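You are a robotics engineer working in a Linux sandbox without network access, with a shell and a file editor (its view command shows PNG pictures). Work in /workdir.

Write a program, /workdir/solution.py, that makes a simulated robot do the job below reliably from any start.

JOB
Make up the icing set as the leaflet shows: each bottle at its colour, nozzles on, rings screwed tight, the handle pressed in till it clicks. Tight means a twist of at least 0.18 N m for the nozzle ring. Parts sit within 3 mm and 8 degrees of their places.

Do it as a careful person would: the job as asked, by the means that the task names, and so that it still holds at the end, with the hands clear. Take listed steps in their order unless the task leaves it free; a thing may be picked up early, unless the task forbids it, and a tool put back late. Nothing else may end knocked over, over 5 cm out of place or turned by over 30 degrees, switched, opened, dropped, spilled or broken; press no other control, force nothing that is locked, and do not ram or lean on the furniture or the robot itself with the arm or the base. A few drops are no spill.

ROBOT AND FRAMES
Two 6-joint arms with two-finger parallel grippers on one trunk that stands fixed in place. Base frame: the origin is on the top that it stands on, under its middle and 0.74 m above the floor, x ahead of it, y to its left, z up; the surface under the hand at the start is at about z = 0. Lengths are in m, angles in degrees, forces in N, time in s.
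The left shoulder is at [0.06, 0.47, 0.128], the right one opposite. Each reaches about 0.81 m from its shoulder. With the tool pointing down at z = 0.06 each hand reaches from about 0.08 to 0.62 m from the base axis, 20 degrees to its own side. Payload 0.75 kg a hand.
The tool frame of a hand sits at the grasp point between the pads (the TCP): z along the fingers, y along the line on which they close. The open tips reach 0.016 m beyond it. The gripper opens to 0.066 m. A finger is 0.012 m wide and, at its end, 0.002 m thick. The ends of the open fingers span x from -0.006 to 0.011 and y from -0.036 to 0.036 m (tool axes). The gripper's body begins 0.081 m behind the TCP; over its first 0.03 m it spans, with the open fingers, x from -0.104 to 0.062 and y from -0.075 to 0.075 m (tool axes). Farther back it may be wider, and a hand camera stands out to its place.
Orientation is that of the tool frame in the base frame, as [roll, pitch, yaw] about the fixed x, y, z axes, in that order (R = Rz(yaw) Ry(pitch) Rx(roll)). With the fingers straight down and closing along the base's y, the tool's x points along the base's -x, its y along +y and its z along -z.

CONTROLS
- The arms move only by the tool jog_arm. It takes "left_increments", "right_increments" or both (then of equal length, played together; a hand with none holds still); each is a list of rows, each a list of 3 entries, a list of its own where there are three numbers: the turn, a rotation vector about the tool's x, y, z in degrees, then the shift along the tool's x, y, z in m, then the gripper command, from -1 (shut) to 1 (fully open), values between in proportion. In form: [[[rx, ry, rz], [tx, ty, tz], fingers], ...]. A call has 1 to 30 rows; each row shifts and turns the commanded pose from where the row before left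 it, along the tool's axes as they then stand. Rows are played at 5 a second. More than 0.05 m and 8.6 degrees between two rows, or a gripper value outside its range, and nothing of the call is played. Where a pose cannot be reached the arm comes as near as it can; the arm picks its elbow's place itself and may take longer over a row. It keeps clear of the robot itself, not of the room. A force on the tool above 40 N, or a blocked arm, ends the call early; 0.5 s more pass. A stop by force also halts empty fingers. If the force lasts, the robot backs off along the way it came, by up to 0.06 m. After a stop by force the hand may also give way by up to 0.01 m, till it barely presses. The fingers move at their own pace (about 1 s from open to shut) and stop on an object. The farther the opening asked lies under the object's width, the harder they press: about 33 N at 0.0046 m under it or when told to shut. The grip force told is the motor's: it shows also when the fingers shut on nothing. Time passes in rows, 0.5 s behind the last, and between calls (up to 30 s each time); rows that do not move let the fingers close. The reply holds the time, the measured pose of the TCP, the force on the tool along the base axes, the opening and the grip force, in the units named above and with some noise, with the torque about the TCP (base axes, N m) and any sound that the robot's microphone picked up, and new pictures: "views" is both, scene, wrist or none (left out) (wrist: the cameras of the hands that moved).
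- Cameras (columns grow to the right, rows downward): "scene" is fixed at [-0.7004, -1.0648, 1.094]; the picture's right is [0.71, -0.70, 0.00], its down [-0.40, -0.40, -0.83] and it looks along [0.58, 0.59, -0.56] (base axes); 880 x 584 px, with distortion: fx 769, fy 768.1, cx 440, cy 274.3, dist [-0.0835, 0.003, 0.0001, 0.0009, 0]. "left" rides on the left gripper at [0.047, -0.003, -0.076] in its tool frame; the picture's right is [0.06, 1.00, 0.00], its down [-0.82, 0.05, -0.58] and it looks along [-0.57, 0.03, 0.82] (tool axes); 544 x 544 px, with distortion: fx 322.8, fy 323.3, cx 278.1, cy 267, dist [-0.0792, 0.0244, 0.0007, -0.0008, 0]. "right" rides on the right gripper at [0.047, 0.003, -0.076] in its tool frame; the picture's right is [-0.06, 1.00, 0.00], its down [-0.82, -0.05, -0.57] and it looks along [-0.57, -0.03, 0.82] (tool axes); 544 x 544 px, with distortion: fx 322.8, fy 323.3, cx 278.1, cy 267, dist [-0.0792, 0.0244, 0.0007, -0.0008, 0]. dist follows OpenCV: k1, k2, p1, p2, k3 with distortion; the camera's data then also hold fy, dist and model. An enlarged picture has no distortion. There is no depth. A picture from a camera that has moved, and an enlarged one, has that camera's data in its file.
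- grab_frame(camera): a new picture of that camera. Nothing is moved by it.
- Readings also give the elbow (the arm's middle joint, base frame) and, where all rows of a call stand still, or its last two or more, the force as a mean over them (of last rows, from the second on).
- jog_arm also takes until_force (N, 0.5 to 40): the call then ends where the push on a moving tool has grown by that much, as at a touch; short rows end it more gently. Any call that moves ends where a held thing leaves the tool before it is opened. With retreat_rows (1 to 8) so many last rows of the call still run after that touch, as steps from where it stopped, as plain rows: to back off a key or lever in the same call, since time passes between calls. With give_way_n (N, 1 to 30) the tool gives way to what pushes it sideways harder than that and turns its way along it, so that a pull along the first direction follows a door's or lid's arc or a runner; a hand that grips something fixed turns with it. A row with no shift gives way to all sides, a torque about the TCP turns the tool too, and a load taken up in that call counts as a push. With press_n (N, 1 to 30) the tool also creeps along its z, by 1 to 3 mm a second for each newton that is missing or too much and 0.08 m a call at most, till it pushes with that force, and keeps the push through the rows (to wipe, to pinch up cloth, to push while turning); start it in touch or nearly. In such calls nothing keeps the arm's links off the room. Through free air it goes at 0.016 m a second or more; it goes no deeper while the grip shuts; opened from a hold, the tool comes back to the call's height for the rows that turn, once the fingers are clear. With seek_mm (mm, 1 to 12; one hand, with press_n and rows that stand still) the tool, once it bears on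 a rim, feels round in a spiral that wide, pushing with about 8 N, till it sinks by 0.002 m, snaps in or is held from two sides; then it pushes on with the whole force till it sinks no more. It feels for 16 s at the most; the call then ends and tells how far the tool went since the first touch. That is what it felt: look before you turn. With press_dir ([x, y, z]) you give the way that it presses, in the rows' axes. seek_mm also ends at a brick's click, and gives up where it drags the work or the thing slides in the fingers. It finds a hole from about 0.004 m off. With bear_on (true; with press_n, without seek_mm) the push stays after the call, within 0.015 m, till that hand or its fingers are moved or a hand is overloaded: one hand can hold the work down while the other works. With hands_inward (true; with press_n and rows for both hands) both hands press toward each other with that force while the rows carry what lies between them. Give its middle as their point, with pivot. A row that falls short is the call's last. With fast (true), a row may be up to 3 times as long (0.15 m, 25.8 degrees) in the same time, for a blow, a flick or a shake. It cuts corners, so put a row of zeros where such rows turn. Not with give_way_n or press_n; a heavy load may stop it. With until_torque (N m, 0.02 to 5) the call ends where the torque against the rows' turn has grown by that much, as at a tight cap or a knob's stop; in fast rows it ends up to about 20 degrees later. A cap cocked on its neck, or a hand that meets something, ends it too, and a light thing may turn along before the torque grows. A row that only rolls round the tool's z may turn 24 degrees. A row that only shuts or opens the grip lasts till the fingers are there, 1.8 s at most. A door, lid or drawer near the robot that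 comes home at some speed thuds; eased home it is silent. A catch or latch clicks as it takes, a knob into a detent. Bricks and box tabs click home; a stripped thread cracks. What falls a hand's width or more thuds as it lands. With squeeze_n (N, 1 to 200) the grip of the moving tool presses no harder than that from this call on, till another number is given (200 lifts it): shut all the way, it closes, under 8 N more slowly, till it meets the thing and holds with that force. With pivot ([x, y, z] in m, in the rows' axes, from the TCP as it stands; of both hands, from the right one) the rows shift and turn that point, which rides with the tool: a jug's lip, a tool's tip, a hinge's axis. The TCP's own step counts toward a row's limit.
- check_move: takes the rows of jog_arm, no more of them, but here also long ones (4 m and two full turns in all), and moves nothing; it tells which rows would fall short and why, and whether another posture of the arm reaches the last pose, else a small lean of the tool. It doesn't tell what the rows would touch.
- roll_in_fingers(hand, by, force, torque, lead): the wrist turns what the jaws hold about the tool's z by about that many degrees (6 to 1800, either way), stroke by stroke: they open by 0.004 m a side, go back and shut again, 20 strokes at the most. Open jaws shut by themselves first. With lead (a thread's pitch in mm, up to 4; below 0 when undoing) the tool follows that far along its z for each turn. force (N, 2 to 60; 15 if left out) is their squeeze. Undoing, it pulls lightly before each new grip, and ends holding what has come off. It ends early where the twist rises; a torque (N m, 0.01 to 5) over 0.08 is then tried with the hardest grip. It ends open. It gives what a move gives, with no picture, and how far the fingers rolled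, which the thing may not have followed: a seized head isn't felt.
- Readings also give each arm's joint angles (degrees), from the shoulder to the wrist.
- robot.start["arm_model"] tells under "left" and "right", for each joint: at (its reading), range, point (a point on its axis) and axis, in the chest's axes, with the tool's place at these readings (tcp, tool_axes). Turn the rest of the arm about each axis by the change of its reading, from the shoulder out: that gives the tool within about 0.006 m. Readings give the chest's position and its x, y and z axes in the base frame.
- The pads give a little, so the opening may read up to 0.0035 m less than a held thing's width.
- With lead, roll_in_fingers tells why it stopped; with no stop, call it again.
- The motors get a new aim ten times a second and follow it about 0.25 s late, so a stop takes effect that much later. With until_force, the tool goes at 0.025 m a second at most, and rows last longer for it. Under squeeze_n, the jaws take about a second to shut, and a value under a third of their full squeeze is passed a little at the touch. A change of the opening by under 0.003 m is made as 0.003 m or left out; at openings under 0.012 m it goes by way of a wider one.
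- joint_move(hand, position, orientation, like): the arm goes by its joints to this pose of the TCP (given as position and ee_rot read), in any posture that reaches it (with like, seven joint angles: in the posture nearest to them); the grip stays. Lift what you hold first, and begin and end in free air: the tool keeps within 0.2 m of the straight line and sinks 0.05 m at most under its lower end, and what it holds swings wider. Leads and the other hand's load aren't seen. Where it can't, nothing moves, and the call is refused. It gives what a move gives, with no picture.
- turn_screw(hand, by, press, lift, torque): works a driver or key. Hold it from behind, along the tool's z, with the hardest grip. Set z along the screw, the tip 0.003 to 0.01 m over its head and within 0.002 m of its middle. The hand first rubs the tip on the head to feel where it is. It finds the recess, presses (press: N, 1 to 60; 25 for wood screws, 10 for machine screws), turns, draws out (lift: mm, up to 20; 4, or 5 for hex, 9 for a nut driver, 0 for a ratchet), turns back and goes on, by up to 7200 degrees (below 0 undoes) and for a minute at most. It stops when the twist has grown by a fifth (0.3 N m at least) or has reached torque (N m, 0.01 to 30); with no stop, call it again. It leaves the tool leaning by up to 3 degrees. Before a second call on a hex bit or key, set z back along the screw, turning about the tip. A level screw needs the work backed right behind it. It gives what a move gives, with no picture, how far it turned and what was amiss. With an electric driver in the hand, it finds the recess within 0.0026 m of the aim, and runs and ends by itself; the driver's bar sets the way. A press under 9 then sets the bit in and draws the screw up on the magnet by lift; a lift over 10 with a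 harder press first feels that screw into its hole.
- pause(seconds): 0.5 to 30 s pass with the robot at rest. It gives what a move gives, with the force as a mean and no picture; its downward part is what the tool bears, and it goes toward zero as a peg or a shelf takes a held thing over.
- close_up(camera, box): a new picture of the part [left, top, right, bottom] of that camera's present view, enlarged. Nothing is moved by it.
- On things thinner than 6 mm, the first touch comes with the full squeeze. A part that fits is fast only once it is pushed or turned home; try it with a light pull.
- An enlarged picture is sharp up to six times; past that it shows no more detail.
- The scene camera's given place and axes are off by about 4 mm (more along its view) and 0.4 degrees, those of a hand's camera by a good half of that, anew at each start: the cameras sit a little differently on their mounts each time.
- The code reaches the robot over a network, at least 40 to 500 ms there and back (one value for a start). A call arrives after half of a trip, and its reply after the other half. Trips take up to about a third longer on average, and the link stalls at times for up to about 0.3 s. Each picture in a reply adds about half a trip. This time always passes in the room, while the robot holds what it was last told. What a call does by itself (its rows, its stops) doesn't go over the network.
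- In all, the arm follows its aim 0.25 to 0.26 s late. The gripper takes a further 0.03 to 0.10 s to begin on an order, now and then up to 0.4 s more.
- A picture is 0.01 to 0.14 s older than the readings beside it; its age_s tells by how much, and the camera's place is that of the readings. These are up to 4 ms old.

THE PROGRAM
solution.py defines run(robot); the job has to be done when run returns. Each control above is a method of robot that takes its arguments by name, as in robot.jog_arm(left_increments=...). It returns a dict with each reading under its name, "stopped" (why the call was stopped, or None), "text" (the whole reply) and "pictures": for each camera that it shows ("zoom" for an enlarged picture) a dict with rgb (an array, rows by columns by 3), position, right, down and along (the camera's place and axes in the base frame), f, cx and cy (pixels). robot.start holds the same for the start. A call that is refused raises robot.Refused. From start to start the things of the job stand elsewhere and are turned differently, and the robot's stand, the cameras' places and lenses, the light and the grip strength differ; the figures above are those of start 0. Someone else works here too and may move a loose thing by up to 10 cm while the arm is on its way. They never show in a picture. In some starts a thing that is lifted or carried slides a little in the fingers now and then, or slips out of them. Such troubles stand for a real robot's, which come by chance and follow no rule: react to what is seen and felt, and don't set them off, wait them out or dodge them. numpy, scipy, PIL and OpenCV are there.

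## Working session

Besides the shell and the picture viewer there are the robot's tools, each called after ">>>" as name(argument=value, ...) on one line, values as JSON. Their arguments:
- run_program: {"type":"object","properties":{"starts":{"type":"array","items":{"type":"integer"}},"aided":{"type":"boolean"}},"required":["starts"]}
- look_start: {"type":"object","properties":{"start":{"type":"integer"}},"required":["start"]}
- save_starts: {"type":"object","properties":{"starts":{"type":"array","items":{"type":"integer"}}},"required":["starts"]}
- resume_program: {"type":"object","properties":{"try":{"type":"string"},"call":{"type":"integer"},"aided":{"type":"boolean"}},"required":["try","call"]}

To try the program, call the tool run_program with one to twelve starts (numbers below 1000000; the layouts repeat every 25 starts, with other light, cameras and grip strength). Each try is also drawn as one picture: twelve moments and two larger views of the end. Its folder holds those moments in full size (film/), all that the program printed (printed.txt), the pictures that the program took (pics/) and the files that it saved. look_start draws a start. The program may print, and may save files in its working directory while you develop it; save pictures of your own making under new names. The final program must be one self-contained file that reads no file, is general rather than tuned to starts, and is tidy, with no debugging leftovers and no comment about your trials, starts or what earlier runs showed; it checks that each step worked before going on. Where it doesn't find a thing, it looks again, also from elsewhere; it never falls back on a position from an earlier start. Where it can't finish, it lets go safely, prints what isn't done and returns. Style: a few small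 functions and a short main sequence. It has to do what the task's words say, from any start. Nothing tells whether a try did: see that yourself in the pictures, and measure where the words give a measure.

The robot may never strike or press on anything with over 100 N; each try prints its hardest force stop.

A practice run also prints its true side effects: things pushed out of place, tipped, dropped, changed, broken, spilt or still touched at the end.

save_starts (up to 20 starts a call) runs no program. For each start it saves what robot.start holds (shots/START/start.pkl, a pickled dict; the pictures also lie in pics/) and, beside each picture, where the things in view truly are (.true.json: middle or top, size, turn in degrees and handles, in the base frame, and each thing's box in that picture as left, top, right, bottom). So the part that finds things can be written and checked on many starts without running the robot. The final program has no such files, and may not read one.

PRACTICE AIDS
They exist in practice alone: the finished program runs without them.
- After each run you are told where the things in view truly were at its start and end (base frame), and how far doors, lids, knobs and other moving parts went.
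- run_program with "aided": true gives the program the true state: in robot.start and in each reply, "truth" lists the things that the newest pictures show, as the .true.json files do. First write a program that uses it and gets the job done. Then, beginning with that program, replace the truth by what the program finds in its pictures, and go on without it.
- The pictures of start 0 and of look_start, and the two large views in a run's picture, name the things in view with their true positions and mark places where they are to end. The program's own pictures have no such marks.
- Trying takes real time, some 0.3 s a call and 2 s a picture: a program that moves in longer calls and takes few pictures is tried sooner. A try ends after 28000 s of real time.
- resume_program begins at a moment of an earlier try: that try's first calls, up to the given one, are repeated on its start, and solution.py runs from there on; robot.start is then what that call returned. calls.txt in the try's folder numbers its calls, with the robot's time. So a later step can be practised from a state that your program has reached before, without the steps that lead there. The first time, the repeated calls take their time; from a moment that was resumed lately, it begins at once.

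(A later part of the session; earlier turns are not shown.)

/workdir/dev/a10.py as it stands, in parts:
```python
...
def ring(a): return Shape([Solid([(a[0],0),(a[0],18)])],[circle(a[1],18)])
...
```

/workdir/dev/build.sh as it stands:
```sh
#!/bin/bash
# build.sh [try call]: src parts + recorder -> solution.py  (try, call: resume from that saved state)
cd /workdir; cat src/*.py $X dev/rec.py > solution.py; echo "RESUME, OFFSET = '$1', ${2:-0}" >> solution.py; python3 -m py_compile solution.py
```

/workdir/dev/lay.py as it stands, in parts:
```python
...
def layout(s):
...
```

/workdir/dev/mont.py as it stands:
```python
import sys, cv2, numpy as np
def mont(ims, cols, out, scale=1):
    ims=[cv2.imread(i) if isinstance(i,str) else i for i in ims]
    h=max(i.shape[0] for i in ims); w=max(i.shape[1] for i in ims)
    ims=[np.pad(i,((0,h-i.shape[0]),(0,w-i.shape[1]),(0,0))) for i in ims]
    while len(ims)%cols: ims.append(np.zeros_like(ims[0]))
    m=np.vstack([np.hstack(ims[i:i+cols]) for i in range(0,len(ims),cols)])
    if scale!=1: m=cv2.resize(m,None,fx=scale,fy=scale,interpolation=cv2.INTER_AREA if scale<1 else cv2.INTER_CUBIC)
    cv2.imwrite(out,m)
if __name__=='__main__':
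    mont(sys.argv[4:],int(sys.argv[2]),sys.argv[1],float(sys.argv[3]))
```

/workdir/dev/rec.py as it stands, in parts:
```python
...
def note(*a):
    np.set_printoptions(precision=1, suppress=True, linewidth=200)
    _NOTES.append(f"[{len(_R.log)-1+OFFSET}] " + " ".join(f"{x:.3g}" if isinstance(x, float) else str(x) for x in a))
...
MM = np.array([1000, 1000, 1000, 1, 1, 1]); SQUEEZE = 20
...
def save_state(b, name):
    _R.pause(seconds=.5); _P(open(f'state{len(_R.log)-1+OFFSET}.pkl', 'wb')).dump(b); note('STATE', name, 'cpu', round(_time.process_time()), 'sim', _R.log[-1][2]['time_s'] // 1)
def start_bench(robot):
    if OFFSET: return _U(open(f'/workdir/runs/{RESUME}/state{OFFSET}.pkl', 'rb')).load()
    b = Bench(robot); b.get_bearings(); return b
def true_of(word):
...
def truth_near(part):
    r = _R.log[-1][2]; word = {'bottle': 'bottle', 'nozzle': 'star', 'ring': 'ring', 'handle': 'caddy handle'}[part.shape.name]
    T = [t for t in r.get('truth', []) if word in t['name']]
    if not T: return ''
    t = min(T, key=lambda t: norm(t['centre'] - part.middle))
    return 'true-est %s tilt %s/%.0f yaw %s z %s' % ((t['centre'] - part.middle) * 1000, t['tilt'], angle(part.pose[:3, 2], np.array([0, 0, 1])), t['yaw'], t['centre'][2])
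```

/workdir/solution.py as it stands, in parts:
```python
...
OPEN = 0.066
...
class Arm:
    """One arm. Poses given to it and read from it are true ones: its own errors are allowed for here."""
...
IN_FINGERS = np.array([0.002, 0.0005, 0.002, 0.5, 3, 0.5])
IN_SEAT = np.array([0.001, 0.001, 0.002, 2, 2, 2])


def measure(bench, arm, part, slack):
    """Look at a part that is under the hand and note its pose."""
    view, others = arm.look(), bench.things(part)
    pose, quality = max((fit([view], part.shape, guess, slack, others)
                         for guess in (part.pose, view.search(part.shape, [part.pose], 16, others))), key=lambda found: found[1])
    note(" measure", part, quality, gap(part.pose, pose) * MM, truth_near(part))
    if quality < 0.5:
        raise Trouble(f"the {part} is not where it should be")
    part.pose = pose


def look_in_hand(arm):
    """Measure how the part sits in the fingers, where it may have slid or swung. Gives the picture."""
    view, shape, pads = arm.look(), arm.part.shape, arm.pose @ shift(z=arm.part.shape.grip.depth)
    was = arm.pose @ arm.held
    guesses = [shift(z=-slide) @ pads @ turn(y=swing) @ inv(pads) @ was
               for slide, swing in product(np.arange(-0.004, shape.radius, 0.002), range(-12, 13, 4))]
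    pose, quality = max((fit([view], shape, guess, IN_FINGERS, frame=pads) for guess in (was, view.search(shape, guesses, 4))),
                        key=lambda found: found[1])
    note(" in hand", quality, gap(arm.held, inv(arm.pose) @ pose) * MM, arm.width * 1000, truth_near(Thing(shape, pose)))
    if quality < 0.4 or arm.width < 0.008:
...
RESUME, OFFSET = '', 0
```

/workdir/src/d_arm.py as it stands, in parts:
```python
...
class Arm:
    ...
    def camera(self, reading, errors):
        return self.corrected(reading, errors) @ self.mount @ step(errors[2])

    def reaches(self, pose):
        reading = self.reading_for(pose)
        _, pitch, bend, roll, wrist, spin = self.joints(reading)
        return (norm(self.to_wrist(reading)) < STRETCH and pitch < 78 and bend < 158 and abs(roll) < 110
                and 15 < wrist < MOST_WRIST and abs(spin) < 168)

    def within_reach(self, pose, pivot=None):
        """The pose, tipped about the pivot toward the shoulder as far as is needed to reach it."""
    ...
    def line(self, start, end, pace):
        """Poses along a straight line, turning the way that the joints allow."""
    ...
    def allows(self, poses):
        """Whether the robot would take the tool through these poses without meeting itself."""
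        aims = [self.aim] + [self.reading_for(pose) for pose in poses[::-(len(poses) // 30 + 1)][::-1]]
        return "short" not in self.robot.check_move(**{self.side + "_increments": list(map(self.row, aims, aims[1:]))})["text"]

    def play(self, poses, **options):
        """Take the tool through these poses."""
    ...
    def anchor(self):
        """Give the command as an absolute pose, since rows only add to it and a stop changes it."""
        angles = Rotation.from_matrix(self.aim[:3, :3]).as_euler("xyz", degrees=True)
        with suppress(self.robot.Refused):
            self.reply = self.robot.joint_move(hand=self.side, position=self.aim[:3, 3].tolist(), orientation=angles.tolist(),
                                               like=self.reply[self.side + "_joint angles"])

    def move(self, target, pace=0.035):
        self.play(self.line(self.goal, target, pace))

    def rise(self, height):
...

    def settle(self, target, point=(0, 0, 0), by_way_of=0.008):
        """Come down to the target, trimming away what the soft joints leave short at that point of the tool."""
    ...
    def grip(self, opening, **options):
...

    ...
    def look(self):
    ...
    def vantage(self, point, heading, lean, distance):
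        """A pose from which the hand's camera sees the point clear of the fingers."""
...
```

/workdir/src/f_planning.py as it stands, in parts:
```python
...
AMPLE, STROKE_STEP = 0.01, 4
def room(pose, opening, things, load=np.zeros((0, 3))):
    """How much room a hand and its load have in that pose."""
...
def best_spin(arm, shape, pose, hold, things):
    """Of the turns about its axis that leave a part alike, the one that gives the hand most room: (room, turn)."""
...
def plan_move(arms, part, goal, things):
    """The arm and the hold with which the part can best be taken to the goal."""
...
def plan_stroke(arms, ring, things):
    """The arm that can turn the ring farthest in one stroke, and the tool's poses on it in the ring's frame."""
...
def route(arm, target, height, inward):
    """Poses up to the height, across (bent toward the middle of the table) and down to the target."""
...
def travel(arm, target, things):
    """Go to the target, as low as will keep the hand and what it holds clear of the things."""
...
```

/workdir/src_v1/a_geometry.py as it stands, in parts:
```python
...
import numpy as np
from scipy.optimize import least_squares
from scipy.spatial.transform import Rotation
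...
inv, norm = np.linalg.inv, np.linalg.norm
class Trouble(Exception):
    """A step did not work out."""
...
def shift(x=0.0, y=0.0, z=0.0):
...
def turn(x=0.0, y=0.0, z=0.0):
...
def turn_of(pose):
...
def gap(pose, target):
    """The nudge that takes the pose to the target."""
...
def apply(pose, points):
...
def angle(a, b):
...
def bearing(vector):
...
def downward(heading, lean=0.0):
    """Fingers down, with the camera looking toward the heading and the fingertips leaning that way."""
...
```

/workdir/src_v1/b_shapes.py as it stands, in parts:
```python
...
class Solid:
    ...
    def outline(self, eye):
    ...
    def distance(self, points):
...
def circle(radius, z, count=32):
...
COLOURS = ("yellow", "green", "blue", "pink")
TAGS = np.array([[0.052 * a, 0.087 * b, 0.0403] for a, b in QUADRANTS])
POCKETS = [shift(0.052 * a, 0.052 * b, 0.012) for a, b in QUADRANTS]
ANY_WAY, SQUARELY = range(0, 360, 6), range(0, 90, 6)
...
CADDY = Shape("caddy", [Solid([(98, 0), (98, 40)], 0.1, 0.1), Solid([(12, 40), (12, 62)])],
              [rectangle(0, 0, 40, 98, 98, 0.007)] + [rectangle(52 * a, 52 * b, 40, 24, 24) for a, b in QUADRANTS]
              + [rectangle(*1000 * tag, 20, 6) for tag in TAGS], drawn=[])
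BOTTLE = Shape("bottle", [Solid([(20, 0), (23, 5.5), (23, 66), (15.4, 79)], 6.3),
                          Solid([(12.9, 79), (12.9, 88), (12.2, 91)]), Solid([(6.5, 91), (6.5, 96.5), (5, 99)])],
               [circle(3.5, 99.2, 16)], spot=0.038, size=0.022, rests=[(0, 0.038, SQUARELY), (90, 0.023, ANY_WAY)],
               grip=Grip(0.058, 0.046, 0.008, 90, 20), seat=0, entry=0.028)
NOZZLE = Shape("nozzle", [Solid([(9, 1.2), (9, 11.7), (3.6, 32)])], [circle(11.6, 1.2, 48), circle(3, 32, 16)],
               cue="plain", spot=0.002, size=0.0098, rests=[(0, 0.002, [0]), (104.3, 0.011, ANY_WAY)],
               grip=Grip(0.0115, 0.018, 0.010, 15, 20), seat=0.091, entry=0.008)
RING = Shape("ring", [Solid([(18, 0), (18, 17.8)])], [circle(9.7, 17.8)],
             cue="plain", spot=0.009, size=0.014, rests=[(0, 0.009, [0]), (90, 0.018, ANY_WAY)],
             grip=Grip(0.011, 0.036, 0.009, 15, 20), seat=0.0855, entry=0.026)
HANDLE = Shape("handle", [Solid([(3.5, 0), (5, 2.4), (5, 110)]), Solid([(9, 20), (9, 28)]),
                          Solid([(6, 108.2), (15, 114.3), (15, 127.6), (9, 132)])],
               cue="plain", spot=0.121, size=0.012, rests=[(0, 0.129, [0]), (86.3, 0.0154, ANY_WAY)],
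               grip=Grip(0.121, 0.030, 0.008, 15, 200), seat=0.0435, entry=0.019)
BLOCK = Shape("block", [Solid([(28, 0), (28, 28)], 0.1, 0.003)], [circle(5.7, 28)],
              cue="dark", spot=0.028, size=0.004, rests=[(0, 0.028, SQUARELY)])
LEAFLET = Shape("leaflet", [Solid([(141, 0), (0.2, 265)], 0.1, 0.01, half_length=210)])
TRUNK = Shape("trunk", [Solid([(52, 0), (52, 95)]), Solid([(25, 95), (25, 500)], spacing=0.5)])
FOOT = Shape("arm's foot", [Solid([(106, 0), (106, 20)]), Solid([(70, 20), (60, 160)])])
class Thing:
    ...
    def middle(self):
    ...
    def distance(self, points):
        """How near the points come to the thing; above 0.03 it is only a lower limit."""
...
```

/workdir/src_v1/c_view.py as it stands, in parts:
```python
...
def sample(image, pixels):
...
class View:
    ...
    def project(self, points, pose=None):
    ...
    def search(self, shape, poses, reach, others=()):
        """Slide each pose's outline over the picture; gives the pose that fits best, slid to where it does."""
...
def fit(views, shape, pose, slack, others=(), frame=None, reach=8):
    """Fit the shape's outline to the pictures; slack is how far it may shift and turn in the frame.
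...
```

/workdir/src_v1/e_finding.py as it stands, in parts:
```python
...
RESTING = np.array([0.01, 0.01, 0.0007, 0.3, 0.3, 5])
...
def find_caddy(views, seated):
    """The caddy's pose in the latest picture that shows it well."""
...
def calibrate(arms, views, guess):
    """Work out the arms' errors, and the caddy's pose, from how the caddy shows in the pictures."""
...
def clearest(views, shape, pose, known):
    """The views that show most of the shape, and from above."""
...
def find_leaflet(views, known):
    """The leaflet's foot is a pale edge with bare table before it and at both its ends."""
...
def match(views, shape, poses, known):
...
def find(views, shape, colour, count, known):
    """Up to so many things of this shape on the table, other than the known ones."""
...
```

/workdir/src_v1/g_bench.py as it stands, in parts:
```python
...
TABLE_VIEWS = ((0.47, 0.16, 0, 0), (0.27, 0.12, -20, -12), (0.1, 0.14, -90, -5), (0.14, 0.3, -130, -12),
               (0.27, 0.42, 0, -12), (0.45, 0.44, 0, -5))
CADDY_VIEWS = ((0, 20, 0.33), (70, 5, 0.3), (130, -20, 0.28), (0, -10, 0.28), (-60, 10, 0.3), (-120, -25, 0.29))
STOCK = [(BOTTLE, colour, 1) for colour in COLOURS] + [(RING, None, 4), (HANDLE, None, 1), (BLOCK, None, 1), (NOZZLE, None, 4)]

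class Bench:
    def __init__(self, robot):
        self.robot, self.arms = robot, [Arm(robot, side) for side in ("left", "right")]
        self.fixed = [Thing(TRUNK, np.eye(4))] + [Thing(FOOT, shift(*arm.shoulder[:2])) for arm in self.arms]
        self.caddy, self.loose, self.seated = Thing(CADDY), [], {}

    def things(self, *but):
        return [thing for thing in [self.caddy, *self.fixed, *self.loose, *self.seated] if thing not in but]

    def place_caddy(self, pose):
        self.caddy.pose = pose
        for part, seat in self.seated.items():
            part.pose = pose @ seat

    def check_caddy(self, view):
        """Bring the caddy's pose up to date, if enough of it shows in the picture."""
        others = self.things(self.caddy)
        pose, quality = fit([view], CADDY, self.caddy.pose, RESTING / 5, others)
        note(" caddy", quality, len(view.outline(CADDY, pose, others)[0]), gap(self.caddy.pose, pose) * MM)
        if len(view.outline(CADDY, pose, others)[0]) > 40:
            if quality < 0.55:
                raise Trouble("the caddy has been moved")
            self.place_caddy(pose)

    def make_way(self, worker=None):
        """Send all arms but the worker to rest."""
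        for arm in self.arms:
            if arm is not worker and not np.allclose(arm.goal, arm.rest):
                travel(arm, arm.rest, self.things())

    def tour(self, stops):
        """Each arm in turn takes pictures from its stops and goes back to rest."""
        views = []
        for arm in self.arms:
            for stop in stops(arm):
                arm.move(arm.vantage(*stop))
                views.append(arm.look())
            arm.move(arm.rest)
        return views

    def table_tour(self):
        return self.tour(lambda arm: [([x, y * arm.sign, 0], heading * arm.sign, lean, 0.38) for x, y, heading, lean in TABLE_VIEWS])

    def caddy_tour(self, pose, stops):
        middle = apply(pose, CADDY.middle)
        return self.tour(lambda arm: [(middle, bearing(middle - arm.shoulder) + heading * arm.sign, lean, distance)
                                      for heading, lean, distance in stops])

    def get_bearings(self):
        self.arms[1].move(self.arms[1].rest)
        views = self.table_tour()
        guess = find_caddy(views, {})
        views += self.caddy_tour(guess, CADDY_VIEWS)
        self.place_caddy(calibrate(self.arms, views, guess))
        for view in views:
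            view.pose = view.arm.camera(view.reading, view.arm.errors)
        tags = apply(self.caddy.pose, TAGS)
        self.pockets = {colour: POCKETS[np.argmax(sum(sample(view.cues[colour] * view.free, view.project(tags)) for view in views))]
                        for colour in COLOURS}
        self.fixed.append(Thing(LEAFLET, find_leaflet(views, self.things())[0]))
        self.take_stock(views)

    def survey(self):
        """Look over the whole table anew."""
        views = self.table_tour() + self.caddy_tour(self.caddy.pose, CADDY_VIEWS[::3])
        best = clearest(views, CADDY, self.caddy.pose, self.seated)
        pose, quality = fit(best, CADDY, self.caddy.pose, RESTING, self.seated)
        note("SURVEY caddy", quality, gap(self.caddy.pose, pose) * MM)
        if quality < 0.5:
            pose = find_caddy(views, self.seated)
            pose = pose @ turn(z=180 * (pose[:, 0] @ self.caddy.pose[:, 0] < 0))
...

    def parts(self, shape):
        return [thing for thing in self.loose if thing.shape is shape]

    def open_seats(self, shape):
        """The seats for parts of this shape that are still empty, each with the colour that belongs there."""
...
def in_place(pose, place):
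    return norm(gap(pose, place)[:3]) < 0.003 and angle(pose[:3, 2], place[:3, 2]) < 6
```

```bash
cd /workdir && cat > src/h_handling.py <<'E'
# ---------------------------------------------------------------- taking and placing

IN_FINGERS = np.array([0.002, 0.0005, 0.002, 0.5, 3, 0.5])


def measure(bench, arm, part, slack):
    """Look at a part that is under the hand and give its pose."""
    view, others = arm.look(), bench.things(part)
    pose, quality = max((fit([view], part.shape, guess, slack, others)
                         for guess in (part.pose, view.search(part.shape, [part.pose], 16, others))), key=lambda found: found[1])
    note(" measure", part, quality, gap(part.pose, pose) * MM, truth_near(Thing(part.shape, pose)))
    if quality < 0.5:
        raise Trouble(f"the {part} is not where it should be")
    return pose


def look_in_hand(arm):
    """Measure how the part sits in the fingers, where it may have slid or swung. Gives the picture."""
    if arm.width < 0.008:
        raise Trouble(f"the {arm.part} has slipped out of the fingers")
    view, shape, pads = arm.look(), arm.part.shape, arm.pose @ shift(z=arm.part.shape.grip.depth)
    was = arm.pose @ arm.held
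    pose, quality = fit([view], shape, was, IN_FINGERS, frame=pads)
    for swings, enough in ((range(-8, 9, 4), 0.95), (range(-48, 49, 4), 0.6)):
        if quality < enough:
            guesses = [shift(z=-slide) @ pads @ turn(y=swing) @ inv(pads) @ was
                       for slide, swing in product(np.arange(-0.006, shape.radius, 0.002), swings)]
            pose, quality = max((pose, quality), fit([view], shape, view.search(shape, guesses, 4), IN_FINGERS, frame=pads),
                                key=lambda found: found[1])
    note(" in hand", quality, gap(arm.held, inv(arm.pose) @ pose) * MM, arm.width * 1000, truth_near(Thing(shape, pose)))
    if quality < 0.4:
        raise Trouble(f"the {arm.part} sits askew in the fingers")
    arm.held = inv(arm.pose) @ pose
    return view


def hover(bench, arm, part, hold):
    """Bring the open hand over the part."""
    tool, top = part.pose @ hold, apply(part.pose, part.shape.corners)[:, 2].max()
    bench.make_way(arm)
    arm.opening = min(part.shape.grip.width + 0.03, OPEN)
    travel(arm, arm.within_reach(shift(z=top + 0.035 - tool[2, 3]) @ tool), bench.things())


def close_on(arm, part, force):
    arm.grip(0, squeeze_n=force)
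    note(" width", arm.width * 1000, arm.reply[arm.side + "_gripper_force"])
    if not -0.005 < arm.width - part.shape.grip.width < 0.002:
        raise Trouble(f"the fingers missed the {part}")


def take(bench, plan):
    _, part, arm, hold = plan
    note("TAKE", part, arm.side, round(angle(hold[:3, 2], np.array([0, 0, -1]))), plan.merit)
    hover(bench, arm, part, hold)
    part.pose = measure(bench, arm, part, RESTING)
    arm.opening = min(part.shape.grip.width + 0.02, OPEN)
    arm.settle(part.pose @ hold, by_way_of=0.02)
    close_on(arm, part, part.shape.grip.force)
    bench.loose.remove(part)
    arm.part, arm.held = part, inv(arm.pose) @ part.pose
    arm.held[1, 3] -= apply(arm.held, [0, 0, part.shape.grip.height])[1]
    arm.rise(0.05)
    look_in_hand(arm)


def carry(bench, arm, goal, height):
    """Bring the held part over the goal. Gives the turn about its axis with which it best goes there."""
    others = bench.things(arm.part)
    merit, spin = best_spin(arm, arm.part.shape, goal, inv(arm.held), others)
    note(" carry", merit)
    if merit < -0.003:
        raise Trouble(f"the {arm.part} cannot be put there as it is held")
    travel(arm, arm.within_reach(shift(z=height) @ goal @ spin @ inv(arm.held)), others)
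    return spin


def lower(arm, goal):
    """Lower the held part step by step till it bears on something. Gives how far above the goal it then is."""
    tool = goal @ inv(arm.held)
    start = arm.goal[2, 3] - tool[2, 3]
    for height in (*np.linspace(start, -0.002, int(start / 0.011) + 2)[1:], -0.005):
        arm.move(shift(z=height) @ tool, 0.004)
        note(" lower", height * 1000, gap(arm.pose, arm.goal) * MM, arm.reply[arm.side + "_wrist_force"])
        if arm.pose[2, 3] < tool[2, 3] + 0.0005 or arm.pose[2, 3] > arm.goal[2, 3] + 0.006:
            break
    look_in_hand(arm)
    return (arm.pose @ arm.held)[2, 3] - goal[2, 3]


def insert(bench, arm, seat):
    """Put the held part into its seat on the caddy."""
    part, entry = arm.part, arm.part.shape.entry
    bench.seated[part] = seat
    bench.seated[part] = seat @ carry(bench, arm, bench.caddy.pose @ seat, entry + 0.03)
    for _ in range(3):
        bench.check_caddy(look_in_hand(arm))
        for by_way_of in (0.008, 0):
            arm.settle(shift(z=entry + 0.005) @ part.pose @ inv(arm.held), arm.held[:3, 3], by_way_of)
            look_in_hand(arm)
            if norm(gap(arm.pose @ arm.held, part.pose)[:2]) < 0.0015:
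                break
        if lower(arm, part.pose) < 0.6 * entry:
            return
        arm.rise(0.025)
    raise Trouble(f"the {part} does not go into its seat")


def let_go(arm):
    arm.part, arm.goal = None, arm.pose
    arm.grip(arm.width + 0.018)
    arm.rise(0.075)


def spare_places(bench, part):
    """Poses in which the part could rest on free spots of the table, the upright ones and the middle ones first."""
    spots = sorted(product((0.28, 0.36, 0.2, 0.44), np.arange(-0.5, 0.51, 0.05)), key=lambda spot: abs(spot[1] - part.middle[1] / 2))
    around = circle(1000 * part.shape.radius + 25, 10)[:, :3]
    around = np.r_[around, around * [0.5, 0.5, 1]]
    spots = [spot for spot in spots if all(thing.distance(around + [*spot, 0]) > 0.015 for thing in bench.things(part))]
    return [shift(*spot, level) @ turn(z=by) @ turn(y=tilt) @ shift(z=-part.shape.spot)
            for tilt, level, _ in part.shape.rests[part.shape is HANDLE:2] for spot in spots[:16:2]
            for by in range(0, 360 if tilt else 90, 45)]


def set_down(bench, arm, goal):
    """Put the held part on the table."""
    note("SET DOWN", goal[:3, 3] * 1000, goal[2, 2])
    goal = goal @ carry(bench, arm, goal, 0.05)
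    with suppress(Trouble):
        look_in_hand(arm)
    arm.settle(shift(z=0.006) @ goal @ inv(arm.held))
    lower(arm, goal)


def rearrange(bench, parts):
    """Stand one of the parts on a free spot, from where it can be taken in a better way."""
    for part in parts:
        for goal in spare_places(bench, part):
            plan = plan_move(bench.arms, part, goal, bench.things(part))
            if plan.arm:
                take(bench, plan)
                set_down(bench, plan.arm, goal)
                let_go(plan.arm)
                part.pose = goal
                bench.loose.append(part)
                return
    raise Trouble(f"there is no way to take the {parts[0]}")


def seat_next(bench, shape):
    """Fill the empty seat that is hardest to get at, and check that the part sits in it."""
    options = []
    for colour, seat in bench.open_seats(shape):
        parts = [part for part in bench.parts(shape) if part.colour == colour]
        if not parts:
            raise Trouble(f"a {Thing(shape, colour=colour)} is not to be seen")
        side = bench.nearer_arm(np.mean([part.middle for part in parts], 0))
        options.append((norm((bench.caddy.pose @ seat)[:3, 3] - side.shoulder), seat, parts))
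    _, seat, parts = max(options, key=lambda option: option[0])
    for _ in range(3):
        plan = max((plan_move(bench.arms, part, bench.caddy.pose @ seat, bench.things(part)) for part in parts), key=lambda plan: plan.merit)
        if plan.arm:
            take(bench, plan)
            insert(bench, plan.arm, seat)
            let_go(plan.arm)
            return check_seat(bench, plan.arm, plan.part)
        rearrange(bench, parts)
    raise Trouble(f"there is no way to bring the {parts[0]} to its seat")


def check_seat(bench, arm, part):
    """See that the part sits in its seat, and note how far off the middle."""
    pose = measure(bench, arm, part, IN_SEAT)
    if not in_place(pose, part.pose):
        raise Trouble(f"the {part} does not sit right")
    part.pose = shift(*gap(part.pose, pose)[:2]) @ part.pose
    bench.seated[part] = inv(bench.caddy.pose) @ part.pose


# ---------------------------------------------------------------- making fast

TWIST, PITCH, THREAD = 0.29, 0.0025, 0.0075


def nip_up(arm, ring):
    """Turn the ring on in small steps. Tells whether it takes the full twist, which allows for the wrist's own friction."""
    for _ in range(8):
        twist = arm.twist()
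        note(" twist", twist, gap(arm.pose, arm.goal) * MM, arm.width * 1000)
        if twist > TWIST:
            return True
        arm.move(ring.pose @ turn(z=-2) @ inv(ring.pose) @ arm.goal)
    return False


def wind(arm, ring, stroke):
    """Turn the ring through the stroke, or till it resists. Tells whether it has come tight."""
    with suppress(Stopped):
        arm.play(stroke[:-4], until_torque=0.1)
        note(" free", arm.twist(), gap(arm.pose, arm.goal) * MM, arm.width * 1000)
        return False
    return nip_up(arm, ring)


def screw_tight(bench, ring):
    """Turn the ring down stroke by stroke till it has taken the full twist in two grips running."""
    arm, holds = plan_stroke(bench.arms, ring, [thing for thing in bench.things() if norm((thing.middle - ring.middle)[:2]) > 0.02])
    if len(holds) < 10:
        raise Trouble("there is no room to turn a ring")
    note("SCREW", arm.side, len(holds) * STROKE_STEP, angle(holds[0][:3, 2], np.array([0, 0, -1])))
    hover(bench, arm, ring, holds[0])
    tight = False
    for _ in range(500 // len(holds) + 3):
        ring.pose = shift(*gap(ring.pose, measure(bench, arm, ring, IN_SEAT))[:3]) @ ring.pose
        bench.seated[ring] = inv(bench.caddy.pose) @ ring.pose
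        stroke = [shift(z=-PITCH * STROKE_STEP * i / 360) @ ring.pose @ hold for i, hold in enumerate(holds)]
        arm.settle(stroke[0], by_way_of=0.004)
        close_on(arm, ring, 200)
        was_tight, tight = tight, nip_up(arm, ring) if tight else wind(arm, ring, stroke)
        arm.goal = arm.pose
        arm.grip(0.052)
        if was_tight and tight:
            break
        done = np.argmin([norm(gap(arm.goal, pose)[3:]) for pose in stroke])
        note(" turned", done * STROKE_STEP)
        arm.play([shift(z=arm.goal[2, 3] - pose[2, 3]) @ pose for pose in stroke[done::-2] + stroke[:1]])
    else:
        raise Trouble("a ring does not come tight")
    arm.rise(0.05)
    height = measure(bench, arm, ring, IN_SEAT)[2, 3] - bench.caddy.pose[2, 3]
    note("ring at", height * 1000)
    if height > POCKETS[0][2, 3] + RING.seat - THREAD / 2:
        raise Trouble("a ring has jammed on its thread")
    ring.fast = True


def press_home(bench, handle):
    """Push on the handle's knob with shut fingers till it clicks."""
    arm, top = bench.nearer_arm(handle.middle), shift(*2 * HANDLE.middle)
    hold = top @ turn(*-turn_of(handle.pose)) @ downward(bearing(handle.middle - arm.shoulder)) @ shift(z=-0.021)
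    hover(bench, arm, handle, hold)
    check_seat(bench, arm, handle)
    arm.grip(0, squeeze_n=200)
    arm.settle(arm.within_reach(handle.pose @ hold, (handle.pose @ top)[:3, 3]), (0, 0, 0.016))
    above = arm.goal
    with suppress(Stopped):
        for depth in np.arange(0.008, 0.09, 0.004):
            if bench.clicked():
                break
            arm.trim += gap(arm.pose, arm.goal) * [0.8, 0.8, 0, 0.6, 0.6, 0.6]
            arm.move(shift(z=-depth) @ above)
            note(" press", gap(arm.pose, arm.goal) * MM, arm.trim * MM, arm.reply[arm.side + "_wrist_force"])
    arm.trim = np.zeros(6)
    arm.move(arm.within_reach(shift(z=0.04) @ above), 0.015)
    arm.grip(OPEN)
    check_seat(bench, arm, handle)
    if not bench.clicked():
        raise Trouble("the handle does not click")
    handle.fast = True


# ---------------------------------------------------------------- the job

def steps_left(bench):
    """What is still to do, in the leaflet's order: (words, function, what it works on)."""
    steps = []
    for shape, words, fasten in ((BOTTLE, "", None), (NOZZLE, "", None), (RING, "screw a ring tight", screw_tight),
                                 (HANDLE, "press the handle home", press_home)):
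        steps += [(f"put the {Thing(shape, colour=colour)} in its place", seat_next, shape) for colour, _ in bench.open_seats(shape)]
        steps += [(words, fasten, part) for part in bench.seated if fasten and part.shape is shape and not part.fast]
    return steps


def get_clear(bench):
    """Put down whatever is still held, and take the hands away."""
    for arm in bench.arms:
        with suppress(Trouble, bench.robot.Refused):
            for goal in spare_places(bench, arm.part) if arm.part and arm.width > 0.008 else []:
                merit, spin = best_spin(arm, arm.part.shape, goal, inv(arm.held), bench.things(arm.part))
                if merit > 0.002 and arm.allows(route(arm, goal @ spin @ inv(arm.held), 0.2, 0.1)):
                    arm.rise(0.04)
                    set_down(bench, arm, goal)
                    break
        with suppress(Trouble, bench.robot.Refused):
            if not np.allclose(arm.goal, arm.rest):
                let_go(arm)
        arm.opening = OPEN
    with suppress(Trouble, bench.robot.Refused):
        bench.make_way()


def run(robot):
    bench = start_bench(robot)
    for attempt in range(8):
        try:
            if attempt or not OFFSET: bench.survey(attempt)
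            while steps_left(bench):
                _, action, subject = steps_left(bench)[0]
                save_state(bench, "")
                action(bench, subject)
        except (Trouble, robot.Refused) as trouble:
            note("TROUBLE", trouble); print(len(_R.log) - 1, trouble)
        get_clear(bench)
        if not steps_left(bench):
            return bench.survey(0)
    print("Not done:", "; ".join(words for words, _, _ in steps_left(bench)))


E
python3 - <<'E'
s=open('/workdir/dev/rec.py').read()
s=s.replace("    b = Bench(robot); b.get_bearings(); return b","    return Bench(robot)")
open('/workdir/dev/rec.py','w').write(s)
E
```

```text
(no output)
```

```bash
cd /workdir && grep -h SAID runs/020*/notes.txt | sed 's/.*time_s: [0-9.]* | //' | sed 's/[0-9.]\+/N/g' | cut -c1-120 | sort | uniq -c; python3 - <<'E'
s=open('src/g_bench.py').read()
a=s.index("class Bench"); b=s.index("    def place_caddy")
s=s[:a].rstrip()+'''
IN_SEAT = np.array([0.001, 0.001, 0.002, 2, 2, 2])


class Bench:
    """The arms and what is known of the things: the loose ones, and the seated ones with their poses on the caddy."""

    def __init__(self, robot):
        self.robot, self.arms = robot, [Arm(robot, side) for side in ("left", "right")]
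        self.body = [Thing(TRUNK, np.eye(4))] + [Thing(FOOT, shift(*arm.shoulder[:2])) for arm in self.arms]
        self.caddy, self.loose, self.seated = Thing(CADDY), [], {}
        self.pockets = dict(zip(COLOURS, POCKETS))

    def things(self, *but):
        return [thing for thing in [self.caddy, *self.body, *self.loose, *self.seated] if thing not in but and thing.pose is not None]

    def nearer_arm(self, point):
        return min(self.arms, key=lambda arm: norm(arm.shoulder - point))

    def clicked(self):
        return any(sound in arm.heard for arm in self.arms for sound in ("snap", "click"))

'''+s[b:]
a=s.index("    def check_caddy"); b=s.index("    def make_way")
s=s[:a]+'''    def check_caddy(self, view):
        """Bring the caddy's pose up to date, if enough of it shows in the picture."""
        others = self.things(self.caddy, view.arm.part) + [Thing(view.arm.part.shape, view.arm.pose @ view.arm.held)]
        pose, quality = fit([view], CADDY, self.caddy.pose, RESTING / 5, others)
        shows = len(view.outline(CADDY, pose, others)[0]) > 30
        note(" caddy", quality, len(view.outline(CADDY, pose, others)[0]), gap(self.caddy.pose, pose) * MM)
        if shows and quality < 0.5:
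            raise Trouble("the caddy has been moved")
        self.place_caddy(pose if shows else self.caddy.pose)

'''+s[b:]
a=s.index("    def tour"); b=s.index("    def parts")
s=s[:a]+'''    def tour(self, stops):
        """Each arm in turn takes pictures from its stops and goes back to rest."""
        views = []
        for arm in self.arms:
            for stop in stops(arm):
                with suppress(Stopped):
                    arm.move(arm.vantage(*stop))
                views.append(arm.look())
            arm.anchor()
            arm.move(arm.rest)
        return views

    def table_tour(self, attempt):
        aside = 0.03 * np.sin(2.4 * attempt)
        return self.tour(lambda arm: [([x, (y + aside) * arm.sign, 0], (heading + 600 * aside) * arm.sign, lean, 0.38)
                                      for x, y, heading, lean in TABLE_VIEWS])

    def caddy_tour(self, pose, stops):
        middle = apply(pose, CADDY.middle)
        return self.tour(lambda arm: [(middle, bearing(middle - arm.shoulder) + heading * arm.sign, lean, distance)
                                      for heading, lean, distance in stops])

    def survey(self, attempt):
        """Look over the whole table, at each attempt from other places."""
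        self.arms[1].move(self.arms[1].rest)
        views = self.table_tour(attempt)
        views += self.get_bearings(views) if self.caddy.pose is None else self.review_caddy(views)
        self.take_stock(views)

    def get_bearings(self, views):
        """Find the caddy, calibrate the arms on it and read its colour tags. Gives the further pictures taken."""
        guess = find_caddy(views, {})
        more = self.caddy_tour(guess, CADDY_VIEWS)
        self.place_caddy(calibrate(self.arms, views + more, guess))
        for view in views + more:
            view.pose = view.arm.camera(view.reading, view.arm.errors)
        tags = apply(self.caddy.pose, TAGS)
        votes = [sum(sample(view.cues[colour] * view.free, view.project(tags)) for view in more) for colour in COLOURS]
        self.pockets = {colour: POCKETS[tag] for colour, tag in zip(COLOURS, linear_sum_assignment(votes, maximize=True)[1])}
        return more

    def review_caddy(self, views):
        """See where the caddy stands now and which parts are still in their seats. Gives the further pictures taken."""
        more = self.caddy_tour(self.caddy.pose, CADDY_VIEWS[::3])
        views = views + more
        pose, quality = fit(clearest(views, CADDY, self.caddy.pose, self.seated), CADDY, self.caddy.pose, RESTING, self.seated)
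        note("SURVEY caddy", quality, gap(self.caddy.pose, pose) * MM)
        if quality < 0.5:
            pose = find_caddy(views, self.seated)
            pose = pose @ turn(z=180 * (pose[:, 0] @ self.caddy.pose[:, 0] < 0))
        self.place_caddy(pose)
        for part in reversed(list(self.seated)):
            others = [self.caddy] + [other for other in self.seated if other is not part]
            pose, quality = fit(clearest(views, part.shape, part.pose, others), part.shape, part.pose, IN_SEAT, others, reach=4)
            note("  seat", part, quality, gap(part.pose, pose) * MM)
            if quality < 0.45 or not in_place(pose, part.pose):
                del self.seated[part]
        return more

    def take_stock(self, views):
        self.loose = []
        self.loose.append(Thing(LEAFLET, find_leaflet(views, self.things())[0]))
        for shape, colour, count in STOCK:
            count -= sum((part.shape, part.colour) == (shape, colour) for part in self.seated)
            self.loose += find(views, shape, colour, count, self.things()) if count else []
        for handle in self.parts(HANDLE):
            if handle.pose[2, 2] > 0.9:
                self.loose = [thing for thing in self.loose if thing.shape is not BLOCK]
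                poses = [shift(*handle.pose[:2, 3]) @ turn(z=by) for by in SQUARELY]
                self.loose.append(Thing(BLOCK, match(views, BLOCK, poses, self.things())[0]))
        note("STOCK", [(str(t), (t.middle * 1000).round().tolist(), round(angle(t.pose[:3, 2], np.array([0, 0, 1])))) for t in self.loose])

'''+s[b:]
s=s.replace("return norm(gap(pose, place)[:3]) < 0.003 and","return norm(gap(pose, place)[:3] * [1, 1, 0.6]) < 0.003 and")
open('src/g_bench.py','w').write(s)
s=open('src/a_geometry.py').read()
s=s.replace("import least_squares","import least_squares, linear_sum_assignment")
open('src/a_geometry.py','w').write(s)
E
cat dev/lay.py
```

```text
      3 heard: snap
      8 stopped in row N (left hand): the torque grew by the amount asked; the commanded pose is now the measured one
     10 stopped in row N (right hand): the torque grew by the amount asked; the commanded pose is now the measured one
exec(open('/workdir/dev/off.py').read())
_R=Fake('010_start0'); ARMS=[Arm(_R,'left'),Arm(_R,'right')]
def layout(s):
    out=[Thing(TRUNK,np.eye(4))]+[Thing(FOOT,shift(*a.shoulder[:2])) for a in ARMS]
    for t in truth(s):
        P=shift(*t['centre'][:2])@turn(z=t['yaw']); n=t['name']
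        if n=='icing caddy': out.insert(0,Thing(CADDY,P))
        elif 'bottle' in n: out.append(Thing(BOTTLE,P,n.split()[0]))
        elif 'star' in n: out.append(Thing(NOZZLE,P))
        elif 'ring' in n: out.append(Thing(RING,P))
        elif 'block' in n: out.append(Thing(BLOCK,P))
        elif 'leaflet' in n: out.append(Thing(LEAFLET,P@turn(z=90)@shift(.0445)))
        elif t['tilt']<20: out.append(Thing(HANDLE,P@shift(z=.008)))
    return out
POCK=dict(zip(('yellow','pink','blue','green'),POCKETS))
```

```bash
cd /workdir && cat > dev/dry.py <<'E'
exec(open('/workdir/dev/off.py').read())
Arm.anchor=lambda s:None; Arm.allows=lambda s,p:True
exec(open('/workdir/dev/lay.py').read().split('\n',1)[1])
def tours(s):
    T=layout(s); cad=T[0]; out=[]
    b=Bench(_R); low=[1]; bad=[0]
    def mv(a,t,pace=.035):
        for p in a.line(a.goal,t,pace): low[0]=min(low[0],room(p,OPEN,T))
        bad[0]+=not a.reaches(t); a.goal=t
    Arm.move=mv; Arm.look=lambda s:None
    for a in b.arms: a.goal=a.rest
    for att in range(8 if s%6==0 else 3):
        low[0]=1; bad[0]=0; b.table_tour(att); out.append((round(low[0]*1000),bad[0]))
    low[0]=1; bad[0]=0; b.caddy_tour(cad.pose,CADDY_VIEWS)
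    bottles=[Thing(BOTTLE,cad.pose@p) for p in POCKETS]; st=[]
    for p in POCKETS:
        ring=Thing(RING,cad.pose@p@shift(z=RING.seat))
        a,h=plan_stroke(b.arms,ring,[t for t in T+bottles if norm((t.middle-ring.middle)[:2])>.02 and (t.shape is not BOTTLE or t in bottles)])
        st.append((a.side[0],len(h)*4,round(angle(h[0][:3,2],np.array([0,0,-1])))))
    print(s,out,'caddy',round(low[0]*1000),bad[0],st)
for s in map(int,sys.argv[1:]): tours(s)
E
(python3 dev/dry.py $(seq 0 12) > /tmp/a.txt & python3 dev/dry.py $(seq 13 24) > /tmp/b.txt; wait); cat /tmp/a.txt /tmp/b.txt
```

```text
0 [(30, 0), (30, 0), (26, 0), (30, 0), (30, 0), (30, 0), (30, 0), (30, 0)] caddy 30 0 [('r', 164, 10), ('l', 336, 0), ('r', 336, 0), ('r', 336, 0)]
1 [(30, 0), (30, 0), (26, 0)] caddy 30 0 [('r', 336, 0), ('r', 336, 0), ('r', 336, 0), ('r', 336, 0)]
2 [(30, 0), (30, 0), (26, 0)] caddy 30 0 [('r', 336, 0), ('l', 336, 0), ('l', 336, 0), ('r', 336, 0)]
3 [(30, 0), (30, 0), (26, 0)] caddy -21 0 [('l', 336, 0), ('l', 336, 0), ('r', 336, 0), ('l', 336, 0)]
4 [(30, 0), (30, 0), (26, 0)] caddy 30 0 [('r', 172, 4), ('l', 336, 0), ('l', 336, 0), ('r', 336, 0)]
5 [(30, 0), (30, 0), (26, 0)] caddy 30 0 [('l', 172, 4), ('l', 336, 0), ('r', 336, 0), ('r', 336, 0)]
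6 [(30, 0), (30, 0), (26, 0), (30, 0), (30, 0), (30, 0), (30, 0), (30, 0)] caddy 30 0 [('l', 336, 0), ('l', 336, 0), ('r', 336, 0), ('r', 336, 0)]
7 [(30, 0), (30, 0), (26, 0)] caddy 30 0 [('r', 336, 0), ('l', 336, 0), ('l', 336, 0), ('r', 336, 0)]
8 [(30, 0), (30, 0), (26, 0)] caddy 30 0 [('r', 336, 0), ('r', 336, 0), ('l', 336, 0), ('l', 336, 0)]
9 [(30, 0), (30, 0), (26, 0)] caddy 14 0 [('r', 336, 0), ('r', 336, 0), ('r', 336, 0), ('r', 336, 0)]
10 [(30, 0), (30, 0), (26, 0)] caddy 30 0 [('r', 336, 0), ('l', 336, 0), ('l', 336, 0), ('r', 336, 0)]
11 [(30, 0), (30, 0), (26, 0)] caddy 30 0 [('l', 160, 20), ('l', 336, 0), ('l', 336, 0), ('l', 336, 0)]
12 [(30, 0), (30, 0), (26, 0), (30, 0), (30, 0), (30, 0), (30, 0), (30, 0)] caddy 30 0 [('r', 336, 0), ('l', 336, 0), ('l', 336, 0), ('r', 336, 0)]
13 [(30, 0), (30, 0), (26, 0)] caddy 30 0 [('l', 336, 0), ('l', 336, 0), ('l', 336, 0), ('l', 336, 0)]
14 [(30, 0), (30, 0), (26, 0)] caddy 30 0 [('l', 336, 0), ('l', 336, 0), ('l', 336, 0), ('l', 336, 0)]
15 [(30, 0), (30, 0), (26, 0)] caddy 30 0 [('r', 336, 0), ('l', 336, 0), ('l', 336, 0), ('r', 336, 0)]
16 [(30, 0), (30, 0), (26, 0)] caddy 30 0 [('r', 336, 0), ('l', 336, 0), ('l', 336, 0), ('r', 336, 0)]
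17 [(30, 0), (30, 0), (26, 0)] caddy 4 0 [('l', 336, 0), ('l', 336, 0), ('l', 336, 0), ('l', 336, 0)]
18 [(30, 0), (30, 0), (26, 0), (30, 0), (30, 0), (30, 0), (30, 0), (30, 0)] caddy 30 0 [('l', 336, 0), ('l', 336, 0), ('l', 336, 0), ('l', 336, 0)]
19 [(30, 0), (30, 0), (26, 0)] caddy 30 0 [('l', 336, 0), ('l', 336, 0), ('l', 336, 0), ('l', 336, 0)]
20 [(30, 0), (30, 0), (26, 0)] caddy -7 0 [('l', 336, 0), ('l', 336, 0), ('l', 336, 0), ('l', 336, 0)]
21 [(30, 0), (30, 0), (26, 0)] caddy 30 0 [('l', 336, 0), ('l', 336, 0), ('r', 336, 0), ('r', 336, 0)]
22 [(30, 0), (30, 0), (26, 0)] caddy 30 0 [('l', 336, 0), ('r', 336, 0), ('r', 336, 0), ('l', 336, 0)]
23 [(30, 0), (30, 0), (26, 0)] caddy -23 0 [('r', 336, 0), ('l', 336, 0), ('l', 336, 0), ('r', 336, 0)]
24 [(30, 0), (30, 0), (26, 0), (30, 0), (30, 0), (30, 0), (30, 0), (30, 0)] caddy 30 0 [('r', 336, 0), ('r', 336, 0), ('r', 336, 0), ('r', 336, 0)]
```

```bash
cd /workdir && dev/build.sh && python3 -m pyflakes solution.py 2>/dev/null | head
```

```text
(no output)
```

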